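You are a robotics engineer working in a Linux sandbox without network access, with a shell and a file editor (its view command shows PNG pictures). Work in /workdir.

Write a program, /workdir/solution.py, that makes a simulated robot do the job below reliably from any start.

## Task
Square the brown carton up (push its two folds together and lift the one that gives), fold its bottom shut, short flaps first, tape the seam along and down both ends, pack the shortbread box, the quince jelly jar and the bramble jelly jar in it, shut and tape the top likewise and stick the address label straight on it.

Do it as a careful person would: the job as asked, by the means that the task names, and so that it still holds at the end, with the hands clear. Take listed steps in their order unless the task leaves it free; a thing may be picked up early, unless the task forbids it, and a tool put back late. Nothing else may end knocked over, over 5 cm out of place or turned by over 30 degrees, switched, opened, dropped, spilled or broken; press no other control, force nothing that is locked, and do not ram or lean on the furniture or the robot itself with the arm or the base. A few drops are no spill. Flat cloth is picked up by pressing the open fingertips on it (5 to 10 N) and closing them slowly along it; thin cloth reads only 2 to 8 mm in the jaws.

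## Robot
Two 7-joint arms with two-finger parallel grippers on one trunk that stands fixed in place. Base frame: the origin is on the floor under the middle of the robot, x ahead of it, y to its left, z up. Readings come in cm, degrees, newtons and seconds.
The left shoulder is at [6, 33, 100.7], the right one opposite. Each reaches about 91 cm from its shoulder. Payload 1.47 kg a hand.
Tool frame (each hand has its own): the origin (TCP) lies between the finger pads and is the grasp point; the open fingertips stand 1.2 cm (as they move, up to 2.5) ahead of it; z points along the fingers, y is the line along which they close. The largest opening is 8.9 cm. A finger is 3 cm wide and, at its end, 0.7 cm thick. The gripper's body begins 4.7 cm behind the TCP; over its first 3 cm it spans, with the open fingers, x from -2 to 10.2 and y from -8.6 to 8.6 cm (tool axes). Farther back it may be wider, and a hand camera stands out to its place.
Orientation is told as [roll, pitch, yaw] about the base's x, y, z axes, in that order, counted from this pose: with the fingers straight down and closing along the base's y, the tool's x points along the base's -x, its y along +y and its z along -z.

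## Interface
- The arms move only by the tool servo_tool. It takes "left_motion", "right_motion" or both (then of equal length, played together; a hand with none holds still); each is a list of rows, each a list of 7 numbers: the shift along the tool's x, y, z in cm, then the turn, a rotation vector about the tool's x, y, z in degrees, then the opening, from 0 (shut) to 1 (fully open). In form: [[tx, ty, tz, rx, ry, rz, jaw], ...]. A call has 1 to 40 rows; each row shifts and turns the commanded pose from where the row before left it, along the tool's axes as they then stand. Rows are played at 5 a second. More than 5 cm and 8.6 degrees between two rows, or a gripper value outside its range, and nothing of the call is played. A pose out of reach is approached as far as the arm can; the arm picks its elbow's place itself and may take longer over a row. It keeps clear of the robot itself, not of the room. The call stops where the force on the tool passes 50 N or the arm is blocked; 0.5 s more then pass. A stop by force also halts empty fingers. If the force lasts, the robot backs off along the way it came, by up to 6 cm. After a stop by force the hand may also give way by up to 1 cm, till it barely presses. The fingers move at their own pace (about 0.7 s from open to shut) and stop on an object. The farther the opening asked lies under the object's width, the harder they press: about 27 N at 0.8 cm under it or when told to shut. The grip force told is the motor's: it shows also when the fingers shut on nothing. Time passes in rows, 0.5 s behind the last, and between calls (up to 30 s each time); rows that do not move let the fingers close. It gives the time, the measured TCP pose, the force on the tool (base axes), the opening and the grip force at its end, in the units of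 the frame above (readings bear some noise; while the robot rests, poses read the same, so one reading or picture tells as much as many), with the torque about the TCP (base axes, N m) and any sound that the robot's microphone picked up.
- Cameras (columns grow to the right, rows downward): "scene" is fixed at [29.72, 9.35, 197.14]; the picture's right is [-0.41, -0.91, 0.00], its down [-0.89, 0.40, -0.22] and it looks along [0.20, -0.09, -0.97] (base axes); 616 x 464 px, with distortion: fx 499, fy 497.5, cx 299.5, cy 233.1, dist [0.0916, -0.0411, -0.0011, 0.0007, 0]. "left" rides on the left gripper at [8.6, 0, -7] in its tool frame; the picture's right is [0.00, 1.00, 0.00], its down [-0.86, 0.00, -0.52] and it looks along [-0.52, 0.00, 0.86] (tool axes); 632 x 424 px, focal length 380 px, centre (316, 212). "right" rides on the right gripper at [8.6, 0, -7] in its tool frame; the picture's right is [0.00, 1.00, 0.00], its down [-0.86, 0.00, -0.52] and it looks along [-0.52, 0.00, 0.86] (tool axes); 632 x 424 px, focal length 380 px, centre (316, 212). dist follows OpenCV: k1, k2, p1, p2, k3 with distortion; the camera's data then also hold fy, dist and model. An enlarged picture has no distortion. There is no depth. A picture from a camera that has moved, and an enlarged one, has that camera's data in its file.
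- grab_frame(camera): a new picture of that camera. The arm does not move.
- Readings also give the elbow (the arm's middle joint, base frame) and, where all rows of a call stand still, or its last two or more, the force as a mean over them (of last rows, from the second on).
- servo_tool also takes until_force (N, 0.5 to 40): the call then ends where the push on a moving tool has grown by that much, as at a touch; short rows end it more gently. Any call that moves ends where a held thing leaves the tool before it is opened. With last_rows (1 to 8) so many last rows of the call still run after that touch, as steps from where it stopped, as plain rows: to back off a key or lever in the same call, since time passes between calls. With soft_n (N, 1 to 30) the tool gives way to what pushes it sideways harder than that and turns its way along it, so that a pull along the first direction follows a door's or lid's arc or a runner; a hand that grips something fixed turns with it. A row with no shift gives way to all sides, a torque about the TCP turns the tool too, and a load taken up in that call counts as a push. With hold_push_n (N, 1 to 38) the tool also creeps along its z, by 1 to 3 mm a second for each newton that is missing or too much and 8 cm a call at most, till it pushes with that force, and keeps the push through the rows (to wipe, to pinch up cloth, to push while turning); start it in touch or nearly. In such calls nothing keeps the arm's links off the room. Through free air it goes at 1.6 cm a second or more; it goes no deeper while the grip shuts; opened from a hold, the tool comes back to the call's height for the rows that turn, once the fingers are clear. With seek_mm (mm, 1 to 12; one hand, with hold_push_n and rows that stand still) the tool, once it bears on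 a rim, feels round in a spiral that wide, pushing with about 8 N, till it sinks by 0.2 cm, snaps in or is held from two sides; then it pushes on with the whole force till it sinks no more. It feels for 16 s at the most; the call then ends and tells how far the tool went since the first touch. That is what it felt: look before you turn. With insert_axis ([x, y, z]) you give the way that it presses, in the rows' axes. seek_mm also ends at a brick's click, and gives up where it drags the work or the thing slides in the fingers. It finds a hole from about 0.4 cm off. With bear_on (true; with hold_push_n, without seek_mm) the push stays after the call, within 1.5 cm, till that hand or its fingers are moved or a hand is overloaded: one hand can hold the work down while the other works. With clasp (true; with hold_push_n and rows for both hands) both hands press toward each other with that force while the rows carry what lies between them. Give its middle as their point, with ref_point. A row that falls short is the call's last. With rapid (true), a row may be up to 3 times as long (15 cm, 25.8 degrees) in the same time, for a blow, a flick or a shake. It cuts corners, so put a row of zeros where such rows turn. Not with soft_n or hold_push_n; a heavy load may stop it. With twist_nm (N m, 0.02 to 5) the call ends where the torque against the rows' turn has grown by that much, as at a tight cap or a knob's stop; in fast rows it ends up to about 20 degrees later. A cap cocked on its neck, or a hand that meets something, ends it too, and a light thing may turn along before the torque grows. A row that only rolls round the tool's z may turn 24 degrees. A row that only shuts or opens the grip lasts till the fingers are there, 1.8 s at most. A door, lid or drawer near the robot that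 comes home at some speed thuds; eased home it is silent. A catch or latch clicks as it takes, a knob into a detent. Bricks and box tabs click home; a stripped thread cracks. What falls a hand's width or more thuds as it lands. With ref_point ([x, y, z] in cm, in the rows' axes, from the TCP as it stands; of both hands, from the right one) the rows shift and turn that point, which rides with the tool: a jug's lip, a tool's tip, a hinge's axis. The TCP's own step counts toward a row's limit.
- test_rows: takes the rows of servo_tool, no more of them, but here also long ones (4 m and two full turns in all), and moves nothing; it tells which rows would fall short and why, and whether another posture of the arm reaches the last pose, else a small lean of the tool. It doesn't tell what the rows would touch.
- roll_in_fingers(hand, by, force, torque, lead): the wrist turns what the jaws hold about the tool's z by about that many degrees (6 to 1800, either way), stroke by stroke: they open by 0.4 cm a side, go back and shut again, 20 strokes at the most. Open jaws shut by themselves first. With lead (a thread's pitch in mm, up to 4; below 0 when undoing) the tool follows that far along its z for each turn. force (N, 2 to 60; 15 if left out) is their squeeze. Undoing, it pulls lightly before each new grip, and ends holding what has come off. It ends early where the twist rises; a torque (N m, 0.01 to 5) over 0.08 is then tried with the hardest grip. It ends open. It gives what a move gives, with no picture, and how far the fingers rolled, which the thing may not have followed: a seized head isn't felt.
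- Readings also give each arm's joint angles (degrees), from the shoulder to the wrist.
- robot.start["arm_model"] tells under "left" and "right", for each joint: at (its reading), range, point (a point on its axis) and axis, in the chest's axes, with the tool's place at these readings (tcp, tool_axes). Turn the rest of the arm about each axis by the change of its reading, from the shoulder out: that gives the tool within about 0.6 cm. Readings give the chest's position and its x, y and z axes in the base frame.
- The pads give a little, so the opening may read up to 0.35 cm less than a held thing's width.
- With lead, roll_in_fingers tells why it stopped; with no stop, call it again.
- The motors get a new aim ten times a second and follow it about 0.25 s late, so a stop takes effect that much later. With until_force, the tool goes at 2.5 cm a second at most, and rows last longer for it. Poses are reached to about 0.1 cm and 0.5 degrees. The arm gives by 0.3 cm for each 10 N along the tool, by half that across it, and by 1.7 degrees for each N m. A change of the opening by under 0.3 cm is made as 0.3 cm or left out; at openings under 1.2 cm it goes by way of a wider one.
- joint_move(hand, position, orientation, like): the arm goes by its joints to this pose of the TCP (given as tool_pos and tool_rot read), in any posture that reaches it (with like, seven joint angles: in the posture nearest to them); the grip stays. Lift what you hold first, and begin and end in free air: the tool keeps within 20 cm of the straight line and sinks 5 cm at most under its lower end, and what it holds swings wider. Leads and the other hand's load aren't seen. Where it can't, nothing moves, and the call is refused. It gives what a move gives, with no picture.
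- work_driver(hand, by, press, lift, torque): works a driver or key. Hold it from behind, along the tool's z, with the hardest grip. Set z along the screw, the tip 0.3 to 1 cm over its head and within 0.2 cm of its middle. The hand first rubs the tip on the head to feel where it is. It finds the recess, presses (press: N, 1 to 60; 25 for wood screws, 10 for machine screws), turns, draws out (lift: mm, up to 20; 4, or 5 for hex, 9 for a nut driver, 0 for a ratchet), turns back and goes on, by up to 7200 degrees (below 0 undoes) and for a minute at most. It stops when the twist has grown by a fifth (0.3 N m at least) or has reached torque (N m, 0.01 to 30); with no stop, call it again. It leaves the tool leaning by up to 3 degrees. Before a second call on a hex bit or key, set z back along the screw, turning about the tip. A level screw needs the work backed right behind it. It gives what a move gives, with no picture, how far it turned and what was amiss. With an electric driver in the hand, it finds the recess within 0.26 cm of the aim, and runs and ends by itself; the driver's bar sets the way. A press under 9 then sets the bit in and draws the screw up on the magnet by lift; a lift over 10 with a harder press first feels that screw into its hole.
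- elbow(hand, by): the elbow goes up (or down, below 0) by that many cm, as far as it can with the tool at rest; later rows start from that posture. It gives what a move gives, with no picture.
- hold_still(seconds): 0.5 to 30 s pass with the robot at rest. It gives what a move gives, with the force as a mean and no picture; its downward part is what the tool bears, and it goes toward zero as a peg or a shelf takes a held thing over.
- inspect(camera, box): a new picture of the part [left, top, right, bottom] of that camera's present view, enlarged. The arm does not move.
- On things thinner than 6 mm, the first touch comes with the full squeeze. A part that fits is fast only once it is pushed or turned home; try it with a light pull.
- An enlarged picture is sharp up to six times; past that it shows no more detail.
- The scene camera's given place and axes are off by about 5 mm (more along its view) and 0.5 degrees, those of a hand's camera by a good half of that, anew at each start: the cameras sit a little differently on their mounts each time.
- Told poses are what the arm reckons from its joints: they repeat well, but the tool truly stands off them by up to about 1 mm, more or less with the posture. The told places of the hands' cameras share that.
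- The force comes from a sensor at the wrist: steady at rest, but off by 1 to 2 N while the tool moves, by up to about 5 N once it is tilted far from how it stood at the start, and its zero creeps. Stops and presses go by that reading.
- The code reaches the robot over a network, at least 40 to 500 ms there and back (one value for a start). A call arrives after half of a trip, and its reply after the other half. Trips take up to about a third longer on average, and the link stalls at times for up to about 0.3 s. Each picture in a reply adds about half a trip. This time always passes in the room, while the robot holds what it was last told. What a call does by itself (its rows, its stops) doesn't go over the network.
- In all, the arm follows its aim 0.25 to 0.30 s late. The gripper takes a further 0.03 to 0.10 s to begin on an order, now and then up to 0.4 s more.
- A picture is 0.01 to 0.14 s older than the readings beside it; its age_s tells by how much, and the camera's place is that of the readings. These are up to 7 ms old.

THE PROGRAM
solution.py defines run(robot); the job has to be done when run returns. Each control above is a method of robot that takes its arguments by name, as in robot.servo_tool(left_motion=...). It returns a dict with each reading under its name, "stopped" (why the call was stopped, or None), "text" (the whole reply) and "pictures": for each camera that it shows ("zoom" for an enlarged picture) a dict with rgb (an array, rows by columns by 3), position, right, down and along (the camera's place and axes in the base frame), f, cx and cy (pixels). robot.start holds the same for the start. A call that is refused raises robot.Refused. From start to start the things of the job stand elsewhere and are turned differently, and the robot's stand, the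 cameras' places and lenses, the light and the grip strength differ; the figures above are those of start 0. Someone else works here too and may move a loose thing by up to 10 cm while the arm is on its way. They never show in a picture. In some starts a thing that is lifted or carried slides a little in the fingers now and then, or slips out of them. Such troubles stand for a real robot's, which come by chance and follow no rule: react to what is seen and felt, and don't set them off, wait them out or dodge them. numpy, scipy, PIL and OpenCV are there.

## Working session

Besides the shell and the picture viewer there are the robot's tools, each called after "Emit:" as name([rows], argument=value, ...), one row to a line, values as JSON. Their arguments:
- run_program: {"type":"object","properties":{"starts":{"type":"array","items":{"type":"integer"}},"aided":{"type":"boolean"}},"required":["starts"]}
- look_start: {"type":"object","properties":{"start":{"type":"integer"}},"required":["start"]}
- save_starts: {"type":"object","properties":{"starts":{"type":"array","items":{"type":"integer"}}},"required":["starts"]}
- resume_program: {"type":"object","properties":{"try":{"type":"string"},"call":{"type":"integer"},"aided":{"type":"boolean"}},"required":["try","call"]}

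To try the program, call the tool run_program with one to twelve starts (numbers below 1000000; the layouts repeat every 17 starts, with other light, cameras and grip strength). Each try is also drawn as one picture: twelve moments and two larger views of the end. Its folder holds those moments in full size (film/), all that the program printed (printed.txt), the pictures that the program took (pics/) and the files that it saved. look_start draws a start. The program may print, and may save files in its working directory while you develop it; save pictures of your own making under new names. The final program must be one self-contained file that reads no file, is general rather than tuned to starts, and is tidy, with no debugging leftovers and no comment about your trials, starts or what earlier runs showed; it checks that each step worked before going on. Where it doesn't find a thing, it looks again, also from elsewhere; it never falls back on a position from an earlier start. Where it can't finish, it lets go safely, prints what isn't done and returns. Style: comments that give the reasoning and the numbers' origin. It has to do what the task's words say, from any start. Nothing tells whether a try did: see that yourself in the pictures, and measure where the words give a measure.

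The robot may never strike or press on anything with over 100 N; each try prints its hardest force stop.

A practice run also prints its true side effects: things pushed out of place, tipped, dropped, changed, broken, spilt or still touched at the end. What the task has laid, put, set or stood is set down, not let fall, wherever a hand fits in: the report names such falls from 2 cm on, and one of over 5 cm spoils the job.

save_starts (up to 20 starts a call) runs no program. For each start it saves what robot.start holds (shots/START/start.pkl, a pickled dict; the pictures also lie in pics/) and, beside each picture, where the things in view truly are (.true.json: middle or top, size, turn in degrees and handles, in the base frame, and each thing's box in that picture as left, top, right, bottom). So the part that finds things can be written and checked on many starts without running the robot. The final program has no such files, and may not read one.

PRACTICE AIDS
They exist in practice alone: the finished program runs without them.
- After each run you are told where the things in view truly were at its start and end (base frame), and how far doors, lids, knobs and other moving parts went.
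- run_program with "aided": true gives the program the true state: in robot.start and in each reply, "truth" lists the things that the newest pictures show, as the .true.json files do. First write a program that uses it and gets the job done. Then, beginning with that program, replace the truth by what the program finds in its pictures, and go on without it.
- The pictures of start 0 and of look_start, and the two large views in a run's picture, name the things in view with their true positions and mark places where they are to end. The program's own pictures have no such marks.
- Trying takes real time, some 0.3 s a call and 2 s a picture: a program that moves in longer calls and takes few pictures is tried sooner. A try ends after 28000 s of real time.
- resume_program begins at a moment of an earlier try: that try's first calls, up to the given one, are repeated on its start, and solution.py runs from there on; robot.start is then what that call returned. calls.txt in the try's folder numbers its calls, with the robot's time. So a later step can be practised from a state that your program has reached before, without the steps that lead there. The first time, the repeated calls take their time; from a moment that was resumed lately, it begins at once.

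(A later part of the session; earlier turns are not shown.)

```bash
cd /workdir; sed -n 1,420p src/p3_job.py
```

```text
# ---------------------------------------------------------------- the job

TABLE_HEIGHT = 74.0  # a standard bench; the first touch makes it exact
WORK_X = 61.5  # the carton is well on the table here, and both arms reach all its sides
CROSSWISE = -90  # the carton's yaw when its length runs from left to right
GOOD_MATCH = 0.72  # a true fit gives over 0.85, one on another thing under 0.6

# width is where the fingers grip, radius covers the footprint, lean is how far the hand leans
# on it, and slot is its place in the carton: along, across, and the hand's yaw to the carton.
Good = namedtuple("Good", "name shape width height radius lean slot")
GOODS = (Good("shortbread box", SHORTBREAD, 5.0, 4.5, 6.0, 0, (3.3, 0.0, 180)),
         Good("quince jelly jar", QUINCE, 4.5, 6.0, 2.6, 8, (-3.3, 2.95, 180)),
         Good("bramble jelly jar", BRAMBLE, 4.5, 6.0, 2.6, 8, (-3.3, -2.95, 0)))
UPRIGHT_REACH = 69.5  # from the shoulder, with the fingers straight down and the elbow still bent

# The gun is held from above near the front of its handle, as close to its centre of weight as
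# the fingers get. The lower edge of its nose and the roller's axle are given in the tool's frame.
GUN_LENGTH = 24.5  # from the middle of the handle to the nose
NOSE, TAIL, ROLLER, ROLLER_RADIUS = vec(-21.7, 0, 3.1), 8.7, vec(-20.5, -3.17, 0.2), 1.2
PINCHED = 3.2  # from the label's middle to the fingertips
TAPE_DOWN = 4.2  # how far the tape goes down the ends: nearly half the wall


def carton_axes(yaw):
    """Along the carton, to the robot's right, and across it, away from the robot."""
    return heading(yaw), heading(yaw + 90)


def flap_stances(foot):
    """The upright carton from open to shut. A flap springs back by nearly half of its fold."""
    return [standing(foot, *flaps) for flaps in ((0, 0, 0), (50, 0, 0), (86, 50, 0), (86, 50, 50))]


def clasp(middle, yaw, gap, pitch, toe):
    """Both hands with their fingertips gap outside the short walls, toed in toward middle.

    Two spread fingertips a side hold the carton against turning between them.
    """
    along, across = carton_axes(yaw)
    poses = {}
    for hand, out, lift, inward in zip(HANDS, (-along, along), np.broadcast_to(pitch, 2), np.broadcast_to(toe, 2)):
        forward = across * sind(lift) - UP * cosd(lift)
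        axes = frame(forward * cosd(inward) - out * sind(inward), out)
        poses[hand] = tips_at(middle + out * (END + gap) + axes[:, 0] * HALF_FINGER, axes, 0.4)
    return poses


def on_nose(nose, yaw, pitch):
    """The right hand's pose with the gun's nose there, pointing along yaw and down by pitch."""
    axes = frame(-UP * cosd(pitch) - heading(yaw) * sind(pitch), UP * sind(pitch) - heading(yaw) * cosd(pitch))
    return Pose(nose - axes @ NOSE, axes, 0.6)


def gun_way(gun, home):
    """The right hand's poses from the lying gun till it hangs nose down, and its joints at the first.

    The gun is nose heavy and may swivel in the fingers, so its nose stays close over the table
    until it is upright. It is turned half round, which unwinds the last joint: steeply, to keep
    the handle off the carton, and a little to the left of its home, to keep the roll off the label.
    """
    nose = gun.at + heading(gun.yaw) * GUN_LENGTH
    end = vec(58, home.at[1] + 4.5, gun.at[2] + 3.5)
    outward = bearing(end - SHOULDER["right"])
    spin = wrap(bearing(gun.at - SHOULDER["right"]) - gun.yaw - 179) - 1
    way = [on_nose(nose, gun.yaw, 0)]
    way += [within_reach("right", on_nose(nose + UP * 0.4, gun.yaw + spin * pitch / 600, pitch))
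            for pitch in (2, 12, 24, 35)]
    nose = (way[-1].at + way[-1].axes @ NOSE) * vec(1, 1, 0) + UP * end[2]
    spin += wrap(outward + 180 - gun.yaw - spin)
    stations = [(nose + (end - nose) * s, gun.yaw + spin * s, 36 + 21 * sind(gun.yaw + spin * s) ** 2)
                for s in np.linspace(0.12, 1, 9)]
    stations += [(end + vec(x, 0, z), outward + 180, pitch) for x, z, pitch in ((5, 0, 63), (11, 0, 90), (11, 7, 90))]
    way += [within_reach("right", on_nose(*station)) for station in stations]
    return way, (outward, 20, 0, 80, 0, 80, np.clip(spin, -165, 165))


def pinch(middle, yaw, tilt, jaw=0):
    """The right hand, tilted down, with its fingertips at the near end of a label that lies there."""
    along = heading(yaw)
    return tips_at(middle - along * PINCHED, frame(along * cosd(tilt) - UP * sind(tilt), np.cross(along, UP)), jaw)


def together(stations):
    return {hand: [poses[hand] for poses in stations] for hand in HANDS}


class Job:
    def __init__(self, robot):
        self.robot = robot
        self.arms = Arms(robot)
        self.table = TABLE_HEIGHT
        self.mounts = {hand: np.zeros(6) for hand in HANDS}
        self.views = []  # the newest pictures of the carton, while it has not been touched since
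        self.carton = self.gun = self.gun_home = self.label = None
        self.goods = {}
        self.fallen = set()  # the jars that were last seen lying; their place is then that of the lid
        self.free = None  # the plan's cells where the table is bare
        self.put_back = None  # takes what a hand carries back to where it came from

    # ------------------------------------------------------------ looking

    def picture(self, hand):
        return View(self.robot.grab_frame(camera=hand)["pictures"][hand], self.mounts[hand])

    def look(self, **poses):
        """A picture from each of these poses; the hands then go back to their starting posture."""
        views = []
        for hand, pose in poses.items():
            self.arms.ready("right" if hand == "left" else "left")
            self.arms.travel(hand, pose)
            views.append(self.picture(hand))
        self.arms.ready(hand)
        return views

    def stand_aside(self, hand, room=36):
        side = 1 if hand == "left" else -1
        y = side * max(side * self.carton.at[1] + room, 30)
        self.arms.travel(hand, Pose(vec(48, y, self.table + 37), rpy(0, 10, 180)))

    def overview(self, y):
        """High over the table's front edge: the picture takes in a strip 80 cm wide."""
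        return camera_at(vec(48, y, self.table + 50), vec(60, y, self.table))

    def overviews(self, name, hand, views=()):
        """The given pictures, and then new ones of that hand's half of the table, till a thing is found."""
        if views:
            yield views
        for y in (30, 55, 8, 42):
            yield self.look(**{hand: self.overview(y if hand == "left" else -y)})
        raise Failed(f"the {name} is not to be seen")

    def search(self, shape, name, hand, views=(), **limits):
        for views in self.overviews(name, hand, views):
            found = find(views, shape, self.table, vec(WORK_X, views[0].eye[1]), **limits)
            if found.match > GOOD_MATCH:
                return found

    def carton_view(self, hand):
        """From the front and the side, so that the upright corners stand against the table."""
        x, y = min(self.carton.at[0], 66), self.carton.at[1]
        side = 1 if hand == "left" else -1
        return camera_at(vec(x - 17, y + 17 * side, self.table + 46), vec(x - 3, y + 2 * side, self.table + 6))

    def see_carton(self, *shapes):
        """Finds the carton in whichever of these stances fits best, and returns that one's number."""
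        for again in (False, True):
            if again or not self.views:
                self.views = self.look(**{hand: self.carton_view(hand) for hand in HANDS})
            fits = [find(self.views, shape, self.table, self.carton.at, CROSSWISE, 30, 80) for shape in shapes]
            best = int(np.argmax([found.match for found in fits]))
            moved = flat_distance(fits[best].at, self.carton.at)
            if fits[best].match > GOOD_MATCH / 2:
                self.carton = fits[best]
            if fits[best].match > GOOD_MATCH and (again or moved < 12):
                return best
        raise Failed("the carton does not stand as it should")

    def survey(self):
        for hand in sorted(HANDS, key=lambda h: flat_distance(self.arms.aim[h].at, READY[h]), reverse=True):
            self.arms.ready(hand)
        views = self.look(left=self.overview(28), right=self.overview(-30))
        self.free = sum(view.plan(view.masks["table"], self.table) for view in views) > 0.5
        self.carton = self.search(FLAT, "flat carton", "left", views, yaw=CROSSWISE, yaw_range=80)
        for good in GOODS:
            self.search_good(good, views[:1])
        self.gun = self.search(GUN, "tape gun", "right", views[1:])
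        self.label = self.search(LABEL, "label", "right", views[1:])

    def feel_table(self):
        """Touches the table's top on the clear spot nearest to the middle of the work."""
        room = cv2.distanceTransform(self.free.astype(np.uint8), cv2.DIST_L2, 5) * PLAN_STEP
        far = np.hypot(PLAN_X[:, None] - 58, PLAN_Y[None] - self.gun.at[1] - 6)
        i, j = np.unravel_index(np.argmin(far + 1000 * (room < 3)), far.shape)
        hand = "left" if PLAN_Y[j] > 0 else "right"
        down = tips_at(vec(PLAN_X[i], PLAN_Y[j], self.table), rpy(0, 0, 180), 0)
        self.arms.travel(hand, shifted(down, UP * 18))
        self.arms.go(hand, shifted(down, UP * 4))
        if not self.arms.go(hand, shifted(down, -UP * 2), step=0.3, touch=3):
            raise Setback("the table is not where it was seen")
        felt = self.arms.measured(hand).at[2] - down.at[2]
        self.arms.shift(hand, UP * 18)
        self.arms.ready(hand)
        self.table += felt

    # ------------------------------------------------------------ trying and checking

    def achieve(self, done, action, tries=3):
        """Repeats an action until a look shows that it has worked."""
        trouble = "it did not come out right"
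        for _ in range(tries):
            if self.attempt(done):
                return
            try:
                action()
            except Setback as setback:
                trouble = str(setback)
                self.withdraw()
            self.views = []
        if not self.attempt(done):
            raise Failed(trouble)

    def attempt(self, action, tries=3):
        """Repeats an action that checks itself."""
        for _ in range(tries):
            try:
                return action()
            except Setback as setback:
                trouble = str(setback)
                self.views = []
                self.withdraw()
        raise Failed(trouble)

    def withdraw(self):
        """Brings both hands clear and empty. What one of them still carries goes back to its place."""
        arms = self.arms
        for hand in sorted(HANDS, key=lambda h: h == arms.carrying):
            for let_go in (self.put_back, self.put_back, self.put_down):
                if hand == arms.carrying:
                    with contextlib.suppress(Setback):
                        let_go()
            with contextlib.suppress(Setback):  # the other hand may still come clear
                here = arms.measured(hand)
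                if here.at[2] < self.table + 26:
                    back = shifted(here, UP * 1.5 - here.axes[:, 2] * 4)
                    high = shifted(back, UP * max(0, self.table + 28 - back.at[2]))
                    arms.go(hand, within_reach(hand, back), within_reach(hand, high), step=2)
                if arms.carrying:
                    self.stand_aside(hand, 50)
        for hand in HANDS:
            with contextlib.suppress(Setback):
                arms.ready(hand)

    def put_down(self):
        """The last resort: lowers what is carried until it rests on whatever is below, and lets go."""
        arms, hand = self.arms, self.arms.carrying
        arms.shift(hand, UP * (self.table + 2.5 - arms.aim[hand].at[2]), step=0.5, touch=3)
        arms.carrying = None
        arms.grip(hand, 1)

    # ------------------------------------------------------------ making room

    def work_y(self, beside_gun):
        """So far left of the gun's handle, but no farther right than the left arm reaches."""
        return max(self.gun.at[1] + beside_gun, -5)

    def in_the_way(self, x, y, radius):
        """Whether the flat carton, or the left hand at the carton's end, will pass over this spot.

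        The hand and its camera stand out 28 cm from the carton's middle when it clasps.
        """
        hand = (x - radius < WORK_X + 5) & (y - radius < self.work_y(31) + 28)
        card = (x - radius < WORK_X + 12) & (y - radius < self.work_y(32.5) + 13)
        return hand | card

    def extra_lean(self, good, at):
        """Leaning the hand brings the wrist nearer to the shoulder, for things beyond upright reach."""
        beyond = flat_distance(at, SHOULDER["left"]) - UPRIGHT_REACH
        return max(0, math.degrees(math.asin(np.clip(beyond / WRIST, -1, 0.7))) - good.lean)

    def needs_parking(self, good):
        found = self.goods[good]
        ends = [0] if good.shape.period == 0 else [-3.5, 3.5]  # the box counts as two discs
        discs = [found.at + heading(found.yaw) * end for end in ends]
        return self.extra_lean(good, found.at) > 1 or any(self.in_the_way(x, y, 2.8) for x, y, _ in discs)

    def parking_spot(self, good, farthest=np.inf):
        """The nearest clear spot out of the way, and the height at which the good can get there."""
        x, y = np.meshgrid(PLAN_X, PLAN_Y, indexing="ij")
        start = self.goods[good].at
        room = cv2.distanceTransform(self.free.astype(np.uint8), cv2.DIST_L2, 5) * PLAN_STEP
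        reach = np.hypot(x - SHOULDER["left"][0], y - SHOULDER["left"][1])
        usable = (room > good.radius + 2) & (reach < UPRIGHT_REACH - 1) & (x < farthest)
        usable &= ~self.in_the_way(x, y, good.radius + 0.7)
        length = np.maximum(np.hypot(x - start[0], y - start[1]), 0.1)
        crossed = np.zeros_like(usable)
        for other, found in self.goods.items():
            if other is not good:
                dx, dy = found.at[:2] - start[:2]
                usable &= np.hypot(x - found.at[0], y - found.at[1]) > good.radius + other.radius + 3
                share = np.clip(((x - start[0]) * dx + (y - start[1]) * dy) / length ** 2, 0, 1)
                crossed |= (np.hypot((x - start[0]) * share - dx, (y - start[1]) * share - dy)
                            < good.radius + other.radius + 1.5)
        if not usable.any():
            raise Failed(f"there is no room to put the {good.name} aside")
        best = np.unravel_index(np.argmin(np.where(usable, length + 10 * crossed, np.inf)), x.shape)
        return vec(x[best], y[best], self.table), 8 if crossed[best] else 2

    def mark_free(self, good):
        at = self.goods[good].at
        self.free |= (np.hypot(PLAN_X[:, None] - at[0], PLAN_Y[None] - at[1]) < good.radius + 3) & (
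            PLAN_X[:, None] > PLAN_X[self.free.sum(1) > 40][0])

    def make_room(self):
        for good in sorted(GOODS, key=lambda g: -self.goods[g].at[1]):
            self.achieve(lambda: not self.needs_parking(good), lambda: self.park(good), tries=4)

    def park(self, good):
        self.make_graspable(good)
        start = self.pick(good)
        self.mark_free(good)
        spot, lift = self.parking_spot(good)
        end = start._replace(at=vec(*spot[:2], start.at[2]))
        self.arms.go("left", within_reach("left", shifted(start, UP * lift)), shifted(end, UP * lift), step=2)
        self.set_down(good, end)
        self.goods[good] = self.goods[good]._replace(at=spot)
        self.make_graspable(good)
        self.arms.go("left", within_reach("left", shifted(self.arms.aim["left"], UP * 8)))

    # ------------------------------------------------------------ handling the goods

    def grasp_pose(self, good):
        """The left hand's pose on the good, and its axes once the good hangs square in the jaws."""
        found = self.goods[good]
        outward = bearing(found.at - SHOULDER["left"])
        if good.shape.period:
            yaw = outward + wrap(found.yaw - outward, 180)
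        else:
            def clear(yaw):  # the open fingers stand 3.5 to 4.7 cm from the jar's axis
                fingers = [found.at + heading(yaw + 90) * side for side in (-4.1, 4.1)]
                return min([4.5] + [flat_distance(f, o.at) for f in fingers for g, o in self.goods.items() if g is not good])
            yaw = max((outward + d for d in (0, 25, -25, 50, -50, 75)), key=clear)
        extra = self.extra_lean(good, found.at)
        axes = turn(np.cross(heading(outward), UP), extra) @ rpy(0, good.lean, 180 + yaw)
        at = vec(*found.at[:2], self.table + good.height + 0.6)  # high, to keep the hand above the flaps
        return Pose(at, axes, (good.width + 2.6) / STROKE), rpy(0, good.lean + extra * cosd(yaw - outward), 180 + yaw)

    def see_good(self, good, views, guess, radius):
        """Whether the good shows there; if so, its place is noted."""
        found = find(views, good.shape, self.table, guess, radius=radius)
        if found.match > GOOD_MATCH:
            self.fallen.discard(good)
        elif good.shape.period == 0:
            found = find(views, fallen_lid(good.shape.colour), self.table, guess, radius=radius)
            if found.match < 0.5:  # the jar may hide a part of it
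                return False
            self.fallen.add(good)
        else:
            return False
        self.goods[good] = found
        return True

    def search_good(self, good, views=()):
        for views in self.overviews(good.name, "left", views):
            if self.see_good(good, views, vec(WORK_X + 10, 35), 45):
                return

    def go_over(self, grasp):
        """Brings the open left hand 9 cm behind that pose, by a high way if it has far to go."""
        above, here = within_reach("left", shifted(grasp, -grasp.axes[:, 2] * 9, 1)), self.arms.aim["left"]
        if flat_distance(here.at, above.at) > 5 or np.trace(here.axes.T @ above.axes) < 2:  # turned by 60
            self.arms.go("left", within_reach("left", shifted(here, UP * max(0, self.table + 24 - here.at[2]))))
            self.arms.travel("left", above._replace(at=vec(*above.at[:2], self.table + 26)))
        self.arms.go("left", above)
        return above

    def hover(self, good):
        """Finds the good from close over it, until it stays where it was seen."""
        for _ in range(4):
            before = self.goods[good]
            above = self.go_over(self.grasp_pose(good)[0])
            for aside in (0, 12, -12):  # glare on its top moves with the camera
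                if aside:
                    eye = above.at + above.axes @ (CAMERA_AT + Y * aside) + UP * 10
                    way = shifted(above, UP * 12), camera_at(eye, before.at, above.axes[:, 0])
                    self.arms.go("left", *[within_reach("left", pose) for pose in way])
                if self.see_good(good, [self.picture("left")], before.at, 14):
                    break
            else:
                self.search_good(good)
            if flat_distance(self.goods[good].at, before.at) < 2:
                return
        raise Setback(f"the {good.name} does not stay in its place")

    def make_graspable(self, good):
        """Finds the good anew, and sets right what a fall or another hand has done to it."""
        for _ in range(3):
            self.hover(good)
            found = self.goods[good]
            crosswise = abs(sind(found.yaw - bearing(found.at - SHOULDER["left"]))) if good.shape.period else 0
            if good in self.fallen:
                self.stand_up(good)
            elif self.extra_lean(good, found.at) * crosswise > 13:  # the far finger would pass over it
                self.draw_near(good)
            else:
                return
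        raise Setback(f"the {good.name} cannot be taken as it lies")

    def draw_near(self, good):
        """Slides the box into upright reach under the spread fingertips, clear of the other goods."""
        arms, found = self.arms, self.goods[good]
        outward, beyond = bearing(found.at - SHOULDER["left"]), flat_distance(found.at, SHOULDER["left"]) - UPRIGHT_REACH
        end = max((found.at - heading(outward + d) * beyond for d in (0, 20, -20)), key=lambda at: min(
            [10] + [flat_distance(at, other.at) for other in self.goods.values() if other is not found]))
        axes = rpy(0, self.extra_lean(good, found.at) + 3, 180 + outward)
        top = tips_at(found.at + UP * good.height + axes[:, 0] * HALF_FINGER, axes, 0.3)
        self.go_over(shifted(top, UP * 2))
        arms.approach(left=[shifted(top, UP)], step=1)
        arms.press("left", UP, 7, arms.force("left"))
        arms.shift("left", end - found.at, step=1)
        arms.shift("left", UP * 6)
        self.goods[good] = found._replace(at=end)

    def stand_up(self, good):
        """Takes a fallen jar by its body and stands it on a clear spot near the table's front edge.

        The hand leans over the lid by 15 degrees at first, and the other way by 66 at last, where it
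        nearly touches the table. The jar rights itself from what is left of the quarter turn.
        """
        arms, lid = self.arms, self.goods[good].at
        view, = self.look(left=camera_at(lid + vec(-1, 0, 32), lid))
        if not self.see_good(good, [view], lid, 14) or good not in self.fallen:
            return
        lid, axis = self.goods[good].at, heading(self.goods[good].yaw)
        sides = np.array([[lid + axis * s * side + UP * good.radius for s in np.linspace(1.5, 5, 15)] for side in (1, -1)])
        bare = view.sample(view.masks["table"], view.project(sides)).sum(1)
        axis *= 1 if bare[0] > bare[1] else -1  # from the base to the lid, beyond which the table shows
        held = 3.2  # the fingers take it that far from its base
        grasp, _ = leant("left", Pose(lid - axis * (5.5 - held) + UP * 3.3, frame(-UP * cosd(15) - axis * sind(15), axis), 0.9))
        self.go_over(grasp)
```

```bash
cd /workdir; sed -n 421,800p src/p3_job.py
```

```text
        self.take(good, grasp, 2 * good.radius)
        self.put_back = self.put_down
        self.mark_free(good)
        spot, _ = self.parking_spot(good, WORK_X - 2)
        end = Pose(spot + UP * (held + 0.5), rpy(0, 66, 180 + bearing(spot - SHOULDER["left"])))
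        arms.go("left", within_reach("left", shifted(grasp, UP * 20)))
        arms.travel("left", shifted(end, UP * 22))
        arms.go("left", shifted(end, UP * 2), step=2)
        arms.go("left", shifted(end, -UP), step=0.3, touch=3)
        arms.carrying = None
        arms.grip("left", 0.9)
        arms.shift("left", UP * 20, step=2)
        self.goods[good] = self.goods[good]._replace(at=spot)

    def take(self, good, grasp, width):
        self.arms.go("left", within_reach("left", shifted(grasp, -grasp.axes[:, 2] * 7)))
        self.arms.approach(left=[grasp], step=1)
        self.arms.grip("left", (width - 1.6) / STROKE)
        if abs(self.arms.width("left") - width) > 0.9:  # a box on its side is 0.5 narrower
            self.arms.grip("left", 1)
            raise Setback(f"the fingers missed the {good.name}")
        self.arms.carrying = "left"

    def pick(self, good):
        """Grips the good. Returns the hand's pose there, turned so that the good hangs upright."""
        grasp, axes = self.grasp_pose(good)
        self.go_over(grasp)
        self.take(good, grasp, good.width)
        start = Pose(grasp.at, axes)

        def put_back():
            here, high = self.arms.aim["left"], self.table + 26
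            way = shifted(here, UP * max(0, high - here.at[2])), shifted(start, UP * (high - start.at[2])), shifted(start, UP * 2)
            self.arms.go("left", *[within_reach("left", pose) for pose in way], step=3)
            self.set_down(good, start)
        self.put_back = put_back
        return start

    def set_down(self, good, pose, rise=9):
        """Lowers the good until it stands, lets go and lifts the hand."""
        self.arms.go("left", shifted(pose, -UP * 0.8), step=0.3, touch=3)
        self.arms.carrying = None
        self.arms.grip("left", (good.width + 1) / STROKE)
        self.arms.go("left", within_reach("left", shifted(self.arms.aim["left"], UP * rise)), step=2)

    def slot(self, good):
        along, across = carton_axes(self.carton.yaw)
        return self.carton.at + along * good.slot[0] + across * good.slot[1] + UP * 2 * BOARD

    def is_packed(self, good):
        """Whether the good's colour shows in the carton's mouth, on a patch of 3 square cm at least."""
        view, = self.look(left=camera_at(self.carton.at + vec(-4, 2, 44), self.carton.at))
        mouth = block((0, 0, 2 * SHUT_END), (LENGTH, WIDTH, 0)) @ turn(UP, self.carton.yaw).T + self.carton.at
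        pixels = np.sum(silhouette(view.size, [view.project(mouth)]) & view.masks[good.shape.colour])
        return pixels * (40 / view.focal) ** 2 > 3

    def pack(self, good):
        """Lowers the good into its slot.

        The hand is nearly as wide as the carton is long, so the slots lie near the middle. Its
        camera stays outside the nearest long flap, and its lean keeps its body inside that flap.
        """
        arms = self.arms
        self.see_carton(standing(SHUT_END))
        if good not in self.goods:
            self.search_good(good)
        self.make_graspable(good)
        if self.extra_lean(good, self.goods[good].at) > 1:
            self.park(good)
        start = self.pick(good)
        first, last = bearing(start.axes[:, 0]) + 180, self.carton.yaw + 90 + good.slot[2]
        end = Pose(self.slot(good) + UP * (start.at[2] - self.table), rpy(0, good.lean, last))
        clear = UP * (SHUT_END + OPEN_END + 2)  # over the standing flaps
        inward = (self.carton.at - self.slot(good)) * vec(0.5, 0.5, 0)
        between = Pose((start.at + end.at) / 2 + clear, rpy(0, good.lean, (first + last) / 2))
        way = shifted(start, UP * 3), shifted(start, clear), between, shifted(end, clear + inward)
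        arms.go("left", *[within_reach("left", pose) for pose in way], step=3, swing=7)
        for nudge in (0, 0.5, -0.5):  # the carton's width is the tight measure
            target = shifted(end, carton_axes(self.carton.yaw)[1] * nudge)
            arms.go("left", shifted(target, UP * 11 + inward), shifted(target, UP * 8), shifted(target, UP * 1.2),
                    step=1, touch=5)
            if arms.aim["left"].at[2] < target.at[2] + 2:
                self.set_down(good, target, rise=20)
                del self.goods[good]
                return
            arms.shift("left", UP * 4, step=2)
        arms.go("left", shifted(end, clear + inward), between, step=3)
        raise Setback(f"the {good.name} does not go into its place")

    # ------------------------------------------------------------ squaring the carton

    def flat_is_placed(self):
        self.see_carton(FLAT)
        goal = vec(WORK_X, self.work_y(32.5))
        return flat_distance(self.carton.at, goal) < 1.5 and abs(self.carton.yaw - CROSSWISE) < 7

    def place_flat(self):
        """Slides the flat carton, under the fingertips of both hands, to where they reach its folds."""
        arms, yaw = self.arms, self.carton.yaw
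        start = self.carton.at + heading(yaw) * WIDTH / 2
        end = vec(WORK_X, self.work_y(32.5) - WIDTH / 2, self.table)

        def station(share, up):
            """The hands lean toward their shoulders, for reach."""
            poses = {}
            for hand, side in zip(HANDS, (-10, 10)):
                point = start + (end - start) * share + heading(yaw + (CROSSWISE - yaw) * share) * side
                outward = heading(bearing(start - SHOULDER[hand]))
                axes = frame(outward * sind(25) - UP * cosd(25), outward)
                poses[hand] = tips_at(point + UP * (2 * BOARD + up) + axes[:, 0] * HALF_FINGER, axes, 0)
            return poses
        arms.move(**together([station(0, 18), station(0, 9)]))
        arms.approach(**together([station(0, 1)]), step=1)
        depth = {hand: arms.press(hand, UP, 8, arms.force(hand)) - 1 for hand in HANDS}
        way = together([station(share, 0) for share in np.linspace(0, 1, 5)])
        arms.move(**{hand: [shifted(pose, -UP * depth[hand]) for pose in way[hand]] for hand in HANDS}, step=2)
        arms.move(**together([station(1, 16)]))

    def calibrate(self):
        """Sees the flat carton from three sides with each camera, and corrects the cameras' mounts."""
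        middle = self.carton.at + heading(self.carton.yaw) * WIDTH / 2
        views = list(self.views)
        for back, aside, height, spin in ((9, 22, 42, 75), (12, 14, 40, -25)):
            views += self.look(**{hand: camera_at(middle + vec(-back, aside * side, height), middle + vec(-1, 4 * side, 0),
                                                  heading(-spin * side)) for hand, side in zip(HANDS, (1, -1))})
        found = fit(views, FLAT, self.table, vec(*self.carton.at[:2], self.carton.yaw), list(self.mounts.values()))
        if found.match < GOOD_MATCH:  # the carton has been moved meanwhile
            for mount in self.mounts.values():
                mount[:] = 0
            raise Setback("the pictures of the flat carton do not agree")
        self.carton = found

    def square(self):
        """Pushes the two folds together and lifts the right one, which gives.

        The left fingertips brace the left fold. The creases spring back by 45 degrees, so the
        right hand leans the carton on, past square, as far as the creases go.
        """
        arms, origin = self.arms, self.carton.at
        along, across = carton_axes(self.carton.yaw)
        give = 0.103  # cm that each arm yields sideways to one newton, at this reach
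        first, left_fold = self.carton.form[0], -LENGTH / 2
        slide = 10 if first < 10 else 0  # it is let slide to the right, to keep the left hand off the goods

        def brace(s, tilt=6, z=0.0):
            axes = frame(along * sind(tilt) - UP * cosd(tilt), -along)
            corner = origin + along * s + UP * (z + 2 * HALF_FINGER * sind(tilt) - 0.05)
            return tips_at(corner + axes[:, 0] * HALF_FINGER, axes, 0.5)

        def lifter(s, z, tilt=13, gap=6):
            """The right hand with the pad of its outer finger at s and z."""
            axes = frame(-along * sind(tilt) - UP * cosd(tilt), across)
            pad = origin + along * s + UP * z
            return tips_at(pad - (along * cosd(tilt) - UP * sind(tilt)) * gap / 2, axes, gap / STROKE)

        def astride(skew, slid, push, down, tilt, gap=3.5):
            """The right hand astride the lifted fold: one fingertip on each wall."""
            r = WIDTH - gap * sind(tilt) / sind(skew) * min(1, (skew - 16) / 45)
            return lifter(slid + LENGTH / 2 + r * cosd(skew) + BOARD * sind(skew) - push,
                          2 * BOARD + r * sind(skew) - down, tilt, gap)

        def station(skew, slack=0.0, up=0.0):
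            """Both hands at that skew. The push that it takes falls as the walls rise."""
            force, slid, tilt, gap = (np.interp(skew, (25, 35, 45, 65, 85), column) for column in (
                (17, 12, 10, 8, 6), vec(0, 0.1, 0.3, 0.7, 1) * slide, (14, 18, 22, 28, 30), (6, 5.5, 5, 4, 3.5)))
            push = -slack or force * give
            lean = max(6, skew - 64)  # the brace leans away from the rising wall
            rise = 2 * HALF_FINGER * sind(lean) * cosd(skew) / sind(skew) if skew > 60 else 0
            return {"left": brace(slid + left_fold + push + rise - 0.3 * sind(skew), lean, up),
                    "right": astride(skew, slid, push, -up, tilt, gap)}

        def flat_station(angle, push, up=0.0):
            return {"left": brace(left_fold + push, z=up),
                    "right": lifter(LENGTH / 2 + WIDTH * cosd(angle) - push, 2 * BOARD + WIDTH * sind(angle) + up)}

        if first < 10:
            arms.move(**together([flat_station(0, -1, up) for up in (16, 9)]))
            arms.approach(**together([flat_station(0, -1, 1.2)]), step=1)
            arms.move(**together([flat_station(0, -1, 0.05)]), step=0.6)
            push = 26 * give  # the pad has to carry the fold by friction alone at first
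            arms.move(**together([flat_station(0, push)]), step=0.6)
            arms.move(**together([flat_station(angle, push) for angle in (8, 16)]), step=0.5)
        else:  # an earlier attempt has left it half open
            arms.move(**together([station(first, 2, up) for up in (18, 9)]))
            arms.approach(**together([station(first, 2, 1.2)]), step=1)
            arms.move(**together([station(first, 1.5, 0.05)]), step=0.6)
        # The jaws lag behind the arms, so each stretch is a call of its own.
        for stretch in ((25, 35, 45, 55, 65), (75, 85, 92)):
            if stretch[-1] > first:
                arms.move(**together([station(skew) for skew in stretch if skew > first]), step=1.2)
        # From here the right hand alone holds the carton, by pressing it onto the table.
        arms.go("right", astride(92, slide, 0.6, 1.3, 30), step=0.6)
        arms.go("left", brace(slide - 11.8, 28), brace(slide - 14, 28, 3), brace(slide - 17, 10, 20), step=2)
        arms.go("left", Pose(vec(45, origin[1] + 24, self.table + 28), rpy(0, 0, 180)))
        for last in (107, 122, 137):
            arms.go("right", *[astride(a, slide, 0.5, np.interp(a, (92, 115, 148), (1.3, 0.7, 0.4)), min(30, 90 - a / 2))
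                               for a in (last - 10, last - 5, last)], step=1)
        arms.go("right", *[astride(a, slide, 0, 0, min(30, 90 - a / 2)) for a in (128, 117, 105, 92)],
                astride(88, slide, -2, -4, 30), astride(88, slide, -4, -12, 20), step=1.5)
        self.carton = self.carton._replace(at=origin + along * slide)

    # ------------------------------------------------------------ turning and moving the carton

    def tumble(self, goal, ahead, below):
        """Clasps the short walls and turns the carton's near side up.

        ahead and below are how far it reaches from the walls' middle, away from the robot and down.
        """
        arms, yaw = self.arms, self.carton.yaw
        along, across = carton_axes(yaw)
        offset, toe, pitch, squeeze = 1.5, 45, 65, 0.9  # the offset keeps the hands clear of the table
        start = self.carton.at + UP * (below + offset) - across * offset
        if below == SIDE:  # on its side it may still lean
            start += along * (below + offset) * cosd(self.carton.form[0])
        end = vec(*goal, self.table + ahead + offset - 0.1)
        arms.move(**together([clasp(start + UP * 16 - across * 3, yaw, 4, 30, toe), clasp(start + UP * 8, yaw, 3, pitch, toe)]))
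        arms.approach(**together([clasp(start, yaw, 2, pitch, toe)]), step=1)
        self.squeeze(clasp(start, yaw, -squeeze, pitch, toe))
        stations = []
        for s in np.linspace(0, 1, 7):  # the lowest corner stays 1.2 cm above the table
            height = self.table + (below + offset) * cosd(90 * s) + (ahead + offset) * sind(90 * s) + 1.2
            stations.append(clasp(vec(*(start + (end - start) * s)[:2], height), yaw + (CROSSWISE - yaw) * s,
                                  -squeeze, pitch - 90 * s, toe))
        self.carton = self.carton._replace(at=vec(*goal, self.table))
        arms.move(**together(stations + [clasp(end, CROSSWISE, -squeeze, pitch - 90, toe)]), step=1.5)
        arms.move(**together([clasp(end, CROSSWISE, 1, pitch - 90, toe)]), step=0.7)
        arms.move(**together([clasp(end, CROSSWISE, 3, pitch - 90, toe), clasp(end + UP * 16, CROSSWISE, 5, 0, toe)]))

    def squeeze(self, poses):
        """Closes the clasp, and checks that both hands feel the carton between them."""
        arms = self.arms
        before = {hand: arms.force(hand) for hand in HANDS}
        arms.move(**together([poses]), step=0.8)
        apart = unit(poses["left"].at - poses["right"].at)
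        felt = [(arms.force(hand) - before[hand]) @ apart * side for hand, side in zip(HANDS, (1, -1))]
        if not 2 < np.mean(felt) < 22:
            arms.move(**{hand: [shifted(poses[hand], apart * side * 4)] for hand, side in zip(HANDS, (1, -1))}, step=1)
            raise Setback("the hands did not get hold of the carton")

    def turn_over(self, before, after, ahead, below):
        def goal():
            return WORK_X + 1, self.work_y(31)  # it settles a little toward the robot
        self.achieve(lambda: self.see_carton(before, after) == 1, lambda: self.tumble(goal(), ahead, below))

    def bring(self, stances, y, yaw):
        """Has the carton, which is in one of these upright stances, stand at that place and yaw."""
        goal = vec(WORK_X, y, self.table)

        def there():
            self.see_carton(*stances)
            return flat_distance(self.carton.at, goal) < 2.5 and abs(self.carton.yaw - yaw) < 5
        self.achieve(there, lambda: self.carry(goal, yaw, stances[0].level + 0.8))

    def carry(self, goal, yaw, height):
        arms, start, first = self.arms, self.carton.at + UP * height, self.carton.yaw
        end, squeeze = goal + UP * height, 0.7

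        def station(middle, yaw, gap):  # these leans suit both arms at any yaw that is needed
            return clasp(middle, yaw, gap, (15, 50), (40, 35))
        arms.move(**together([station(start + UP * 18, first, 4), station(start + UP * 10, first, 3)]))
        arms.approach(**together([station(start + UP * 3, first, 2.5), station(start, first, 1.5)]), step=1)
        self.squeeze(station(start, first, -squeeze))
        self.carton = self.carton._replace(at=goal)
        arms.move(**together([station(start + (end - start) * s + UP, first + (yaw - first) * s, -squeeze)
                              for s in np.linspace(0, 1, 6)] + [station(end - UP * 0.1, yaw, -squeeze)]), step=1.5)
        arms.move(**together([station(end, yaw, 1)]), step=0.7)
        arms.move(**together([station(end, yaw, 2.5), station(end + UP * 18, yaw, 4)]))

    # ------------------------------------------------------------ folding the flaps

    def at_mouth(self, foot):
        """Gives points by their place outward from the middle, across and up from the short flaps' creases."""
        along, across = carton_axes(self.carton.yaw)
        middle = self.carton.at + UP * (foot + SHORT_WALL / 2)
        outward = {"left": -along, "right": along}
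        return outward, across, lambda hand, out, x, z: middle + outward[hand] * out + across * x + UP * z

    def fold_short_flaps(self, foot):
        """Pushes both short flaps in, past level, which takes most of the spring out of their creases."""
        outward, across, point = self.at_mouth(foot)

        def poke(angle, r, up=0.0):
            """Both hands' shut fingertips on the flaps at that angle, r from the creases."""
            off = BOARD + 0.65 * abs(cosd(angle + 20))  # the board, and half the fingertips
            s, z = LENGTH / 2 - r * sind(angle) + off * cosd(angle), r * cosd(angle) + off * sind(angle) + up
            return {hand: tips_at(point(hand, s, 0, z), frame(-UP * cosd(20) - out * sind(20), across), 0)
                    for hand, out in outward.items()}
        self.arms.move(**together([poke(-30, 6, 12), poke(-30, 6, 6)]))
        self.arms.approach(**together([poke(-25, 6)]), step=1)
        # The fingertips slide toward the creases, so that their friction holds the carton down.
        self.arms.move(**together([poke(angle, r) for angle, r in ((-5, 5.5), (15, 4.9), (30, 4.5), (45, 4.2), (60, 4.0),
                                                                   (80, 3.9), (100, 3.9), (110, 3.9))]), step=0.8)
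        self.arms.move(**together([poke(110, 3.9, 6), poke(-20, 6, 6), poke(-30, 6, 12)]), step=1.5)

    def fold_long_flaps(self, foot):
        """Folds the far and then the near long flap over the short ones.

        A long flap jams on a short one that has sprung up. So each hand comes in from its end
        with the jaws spread, holds its short flap down with one finger, and closes the other
        finger over the long flap. The two hands' sideways pushes cancel.
        """
        arms = self.arms
        outward, across, point = self.at_mouth(foot)

        def span(hand, near, far, down):
            """The hand with the lower inner corners of its fingertips at near and far."""
            under = np.cross(unit(far - near), outward[hand])
            under *= -np.sign(under[2])
            axes = frame(under * cosd(66) - outward[hand] * sind(66), under)  # flatter, the camera meets the wall
            jaw = min(1, np.linalg.norm(far - near) / STROKE)
            return tips_at((near + far) / 2 - axes[:, 0] * HALF_FINGER - UP * down, axes, jaw)

        def on_flap(angle, r):
            """Across and up, for a point outside the far flap, r from its crease."""
            return (WIDTH / 2 - r * sind(angle) + BOARD * cosd(angle), 0.4 + r * cosd(angle) + BOARD * sind(angle))

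        def spread(hand, out, z, down=0.0, roll=8):
            near = point(hand, out, -1.1, z)
            return span(hand, near, near + (across * cosd(roll) + UP * sind(roll)) * STROKE, down)

        def far_flap(hand, angle, r, z=-0.4, down=1.5):
            return span(hand, point(hand, 8.5, -1.1, z), point(hand, 8.5, *on_flap(angle, r)), down)

        def near_flap(hand, angle, r, down=2.0, out=8, room=0):
            x, z = on_flap(angle, r)
            return span(hand, point(hand, out, -x - room, z), point(hand, out, 1.3 - room, 0.85), down)

        def both(pose, *stations):
            return {hand: [pose(hand, *station) for station in stations] for hand in HANDS}

        arms.move(**both(spread, (17, 12), (16, 6)))
        arms.approach(**both(spread, (15, 2.6), (8.5, 2.6)), step=1)
        arms.move(**both(spread, (8.5, -0.4, 1.5, 12)), step=0.8)
        # The jaws lag behind the arms, so each stretch is a call of its own.
        for stretch in ([(-15, 2.3), (0, 2.5), (15, 3.0), (30, 3.4)], [(45, 3.6), (60, 3.5)],
                        [(75, 3.4), (88, 3.4)], [(90, 3.4, 1.6, 1)]):
            arms.move(**both(far_flap, *stretch), step=0.5, swing=3)
        for hand in HANDS:  # one hand at a time changes its hold; the other keeps the far flap down
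            here = arms.aim[hand]
            arms.go(hand, shifted(here, UP * 2.5), shifted(here, UP * 2.5 + outward[hand] * 6))
            arms.go(hand, *[near_flap(hand, -25, 2.4, -1, 14, 1.5)] * 3)
            arms.go(hand, near_flap(hand, -25, 2.4, -1, 8, 1.5), step=2)
            arms.go(hand, near_flap(hand, -25, 2.4, -0.5), near_flap(hand, -22, 2.4), step=0.5)
        for stretch in ([(0, 3.2), (15, 3.9), (30, 4.3)], [(45, 4.3), (60, 4.0)], [(75, 3.6), (90, 3.3)]):
            arms.move(**both(near_flap, *stretch), step=0.5, swing=3)
        arms.move(**{hand: [shifted(arms.aim[hand], UP * z + outward[hand] * s) for z, s in ((3, 0), (5, 1), (7, 7), (16, 9))]
                     for hand in HANDS}, step=1.5)

    def flaps_in(self, foot):
        """Whether the near, right, far and left flap are folded in, by the outline that agrees best."""
        self.see_carton(*flap_stances(foot))
        seen = self.carton

        def match(flap, angle):
            form = seen.form.copy()
            form[flap] = angle
            return agreement(self.views, standing(foot), placed(standing(foot), self.table, *seen.at[:2], seen.yaw, *form))
        return [max((-10, 0, 10, 35, 50, 70, 90), key=lambda angle: match(flap, angle)) > 30 for flap in (1, 2, 3, 4)]

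    def fold_shut(self, foot):
        def in_place(fold):
            self.bring(flap_stances(foot), self.work_y(31), CROSSWISE)
            fold(foot)
        self.achieve(lambda: all(self.flaps_in(foot)[1::2]), lambda: in_place(self.fold_short_flaps))
        self.achieve(lambda: all(self.flaps_in(foot)), lambda: in_place(self.fold_long_flaps))

    # ------------------------------------------------------------ the tape gun

    def find_gun(self):
        """Brings the right hand over the gun and finds it from there, until it stays where it was seen."""
        for _ in range(4):
            before = self.gun
            way, joints = gun_way(before, before)
            self.arms.travel("right", shifted(way[0], UP * 20 + way[0].axes[:, 0] * 4, 1), joints)
            found = find([self.picture("right")], GUN, self.table, before.at, before.yaw, 14, 40)
            self.gun = found if found.match > GOOD_MATCH else self.search(GUN, "tape gun", "right")
            if self.gun is found and flat_distance(found.at, before.at) < 2 and abs(wrap(found.yaw - before.yaw)) < 10:
                return
        raise Setback("the tape gun does not stay in its place")
```

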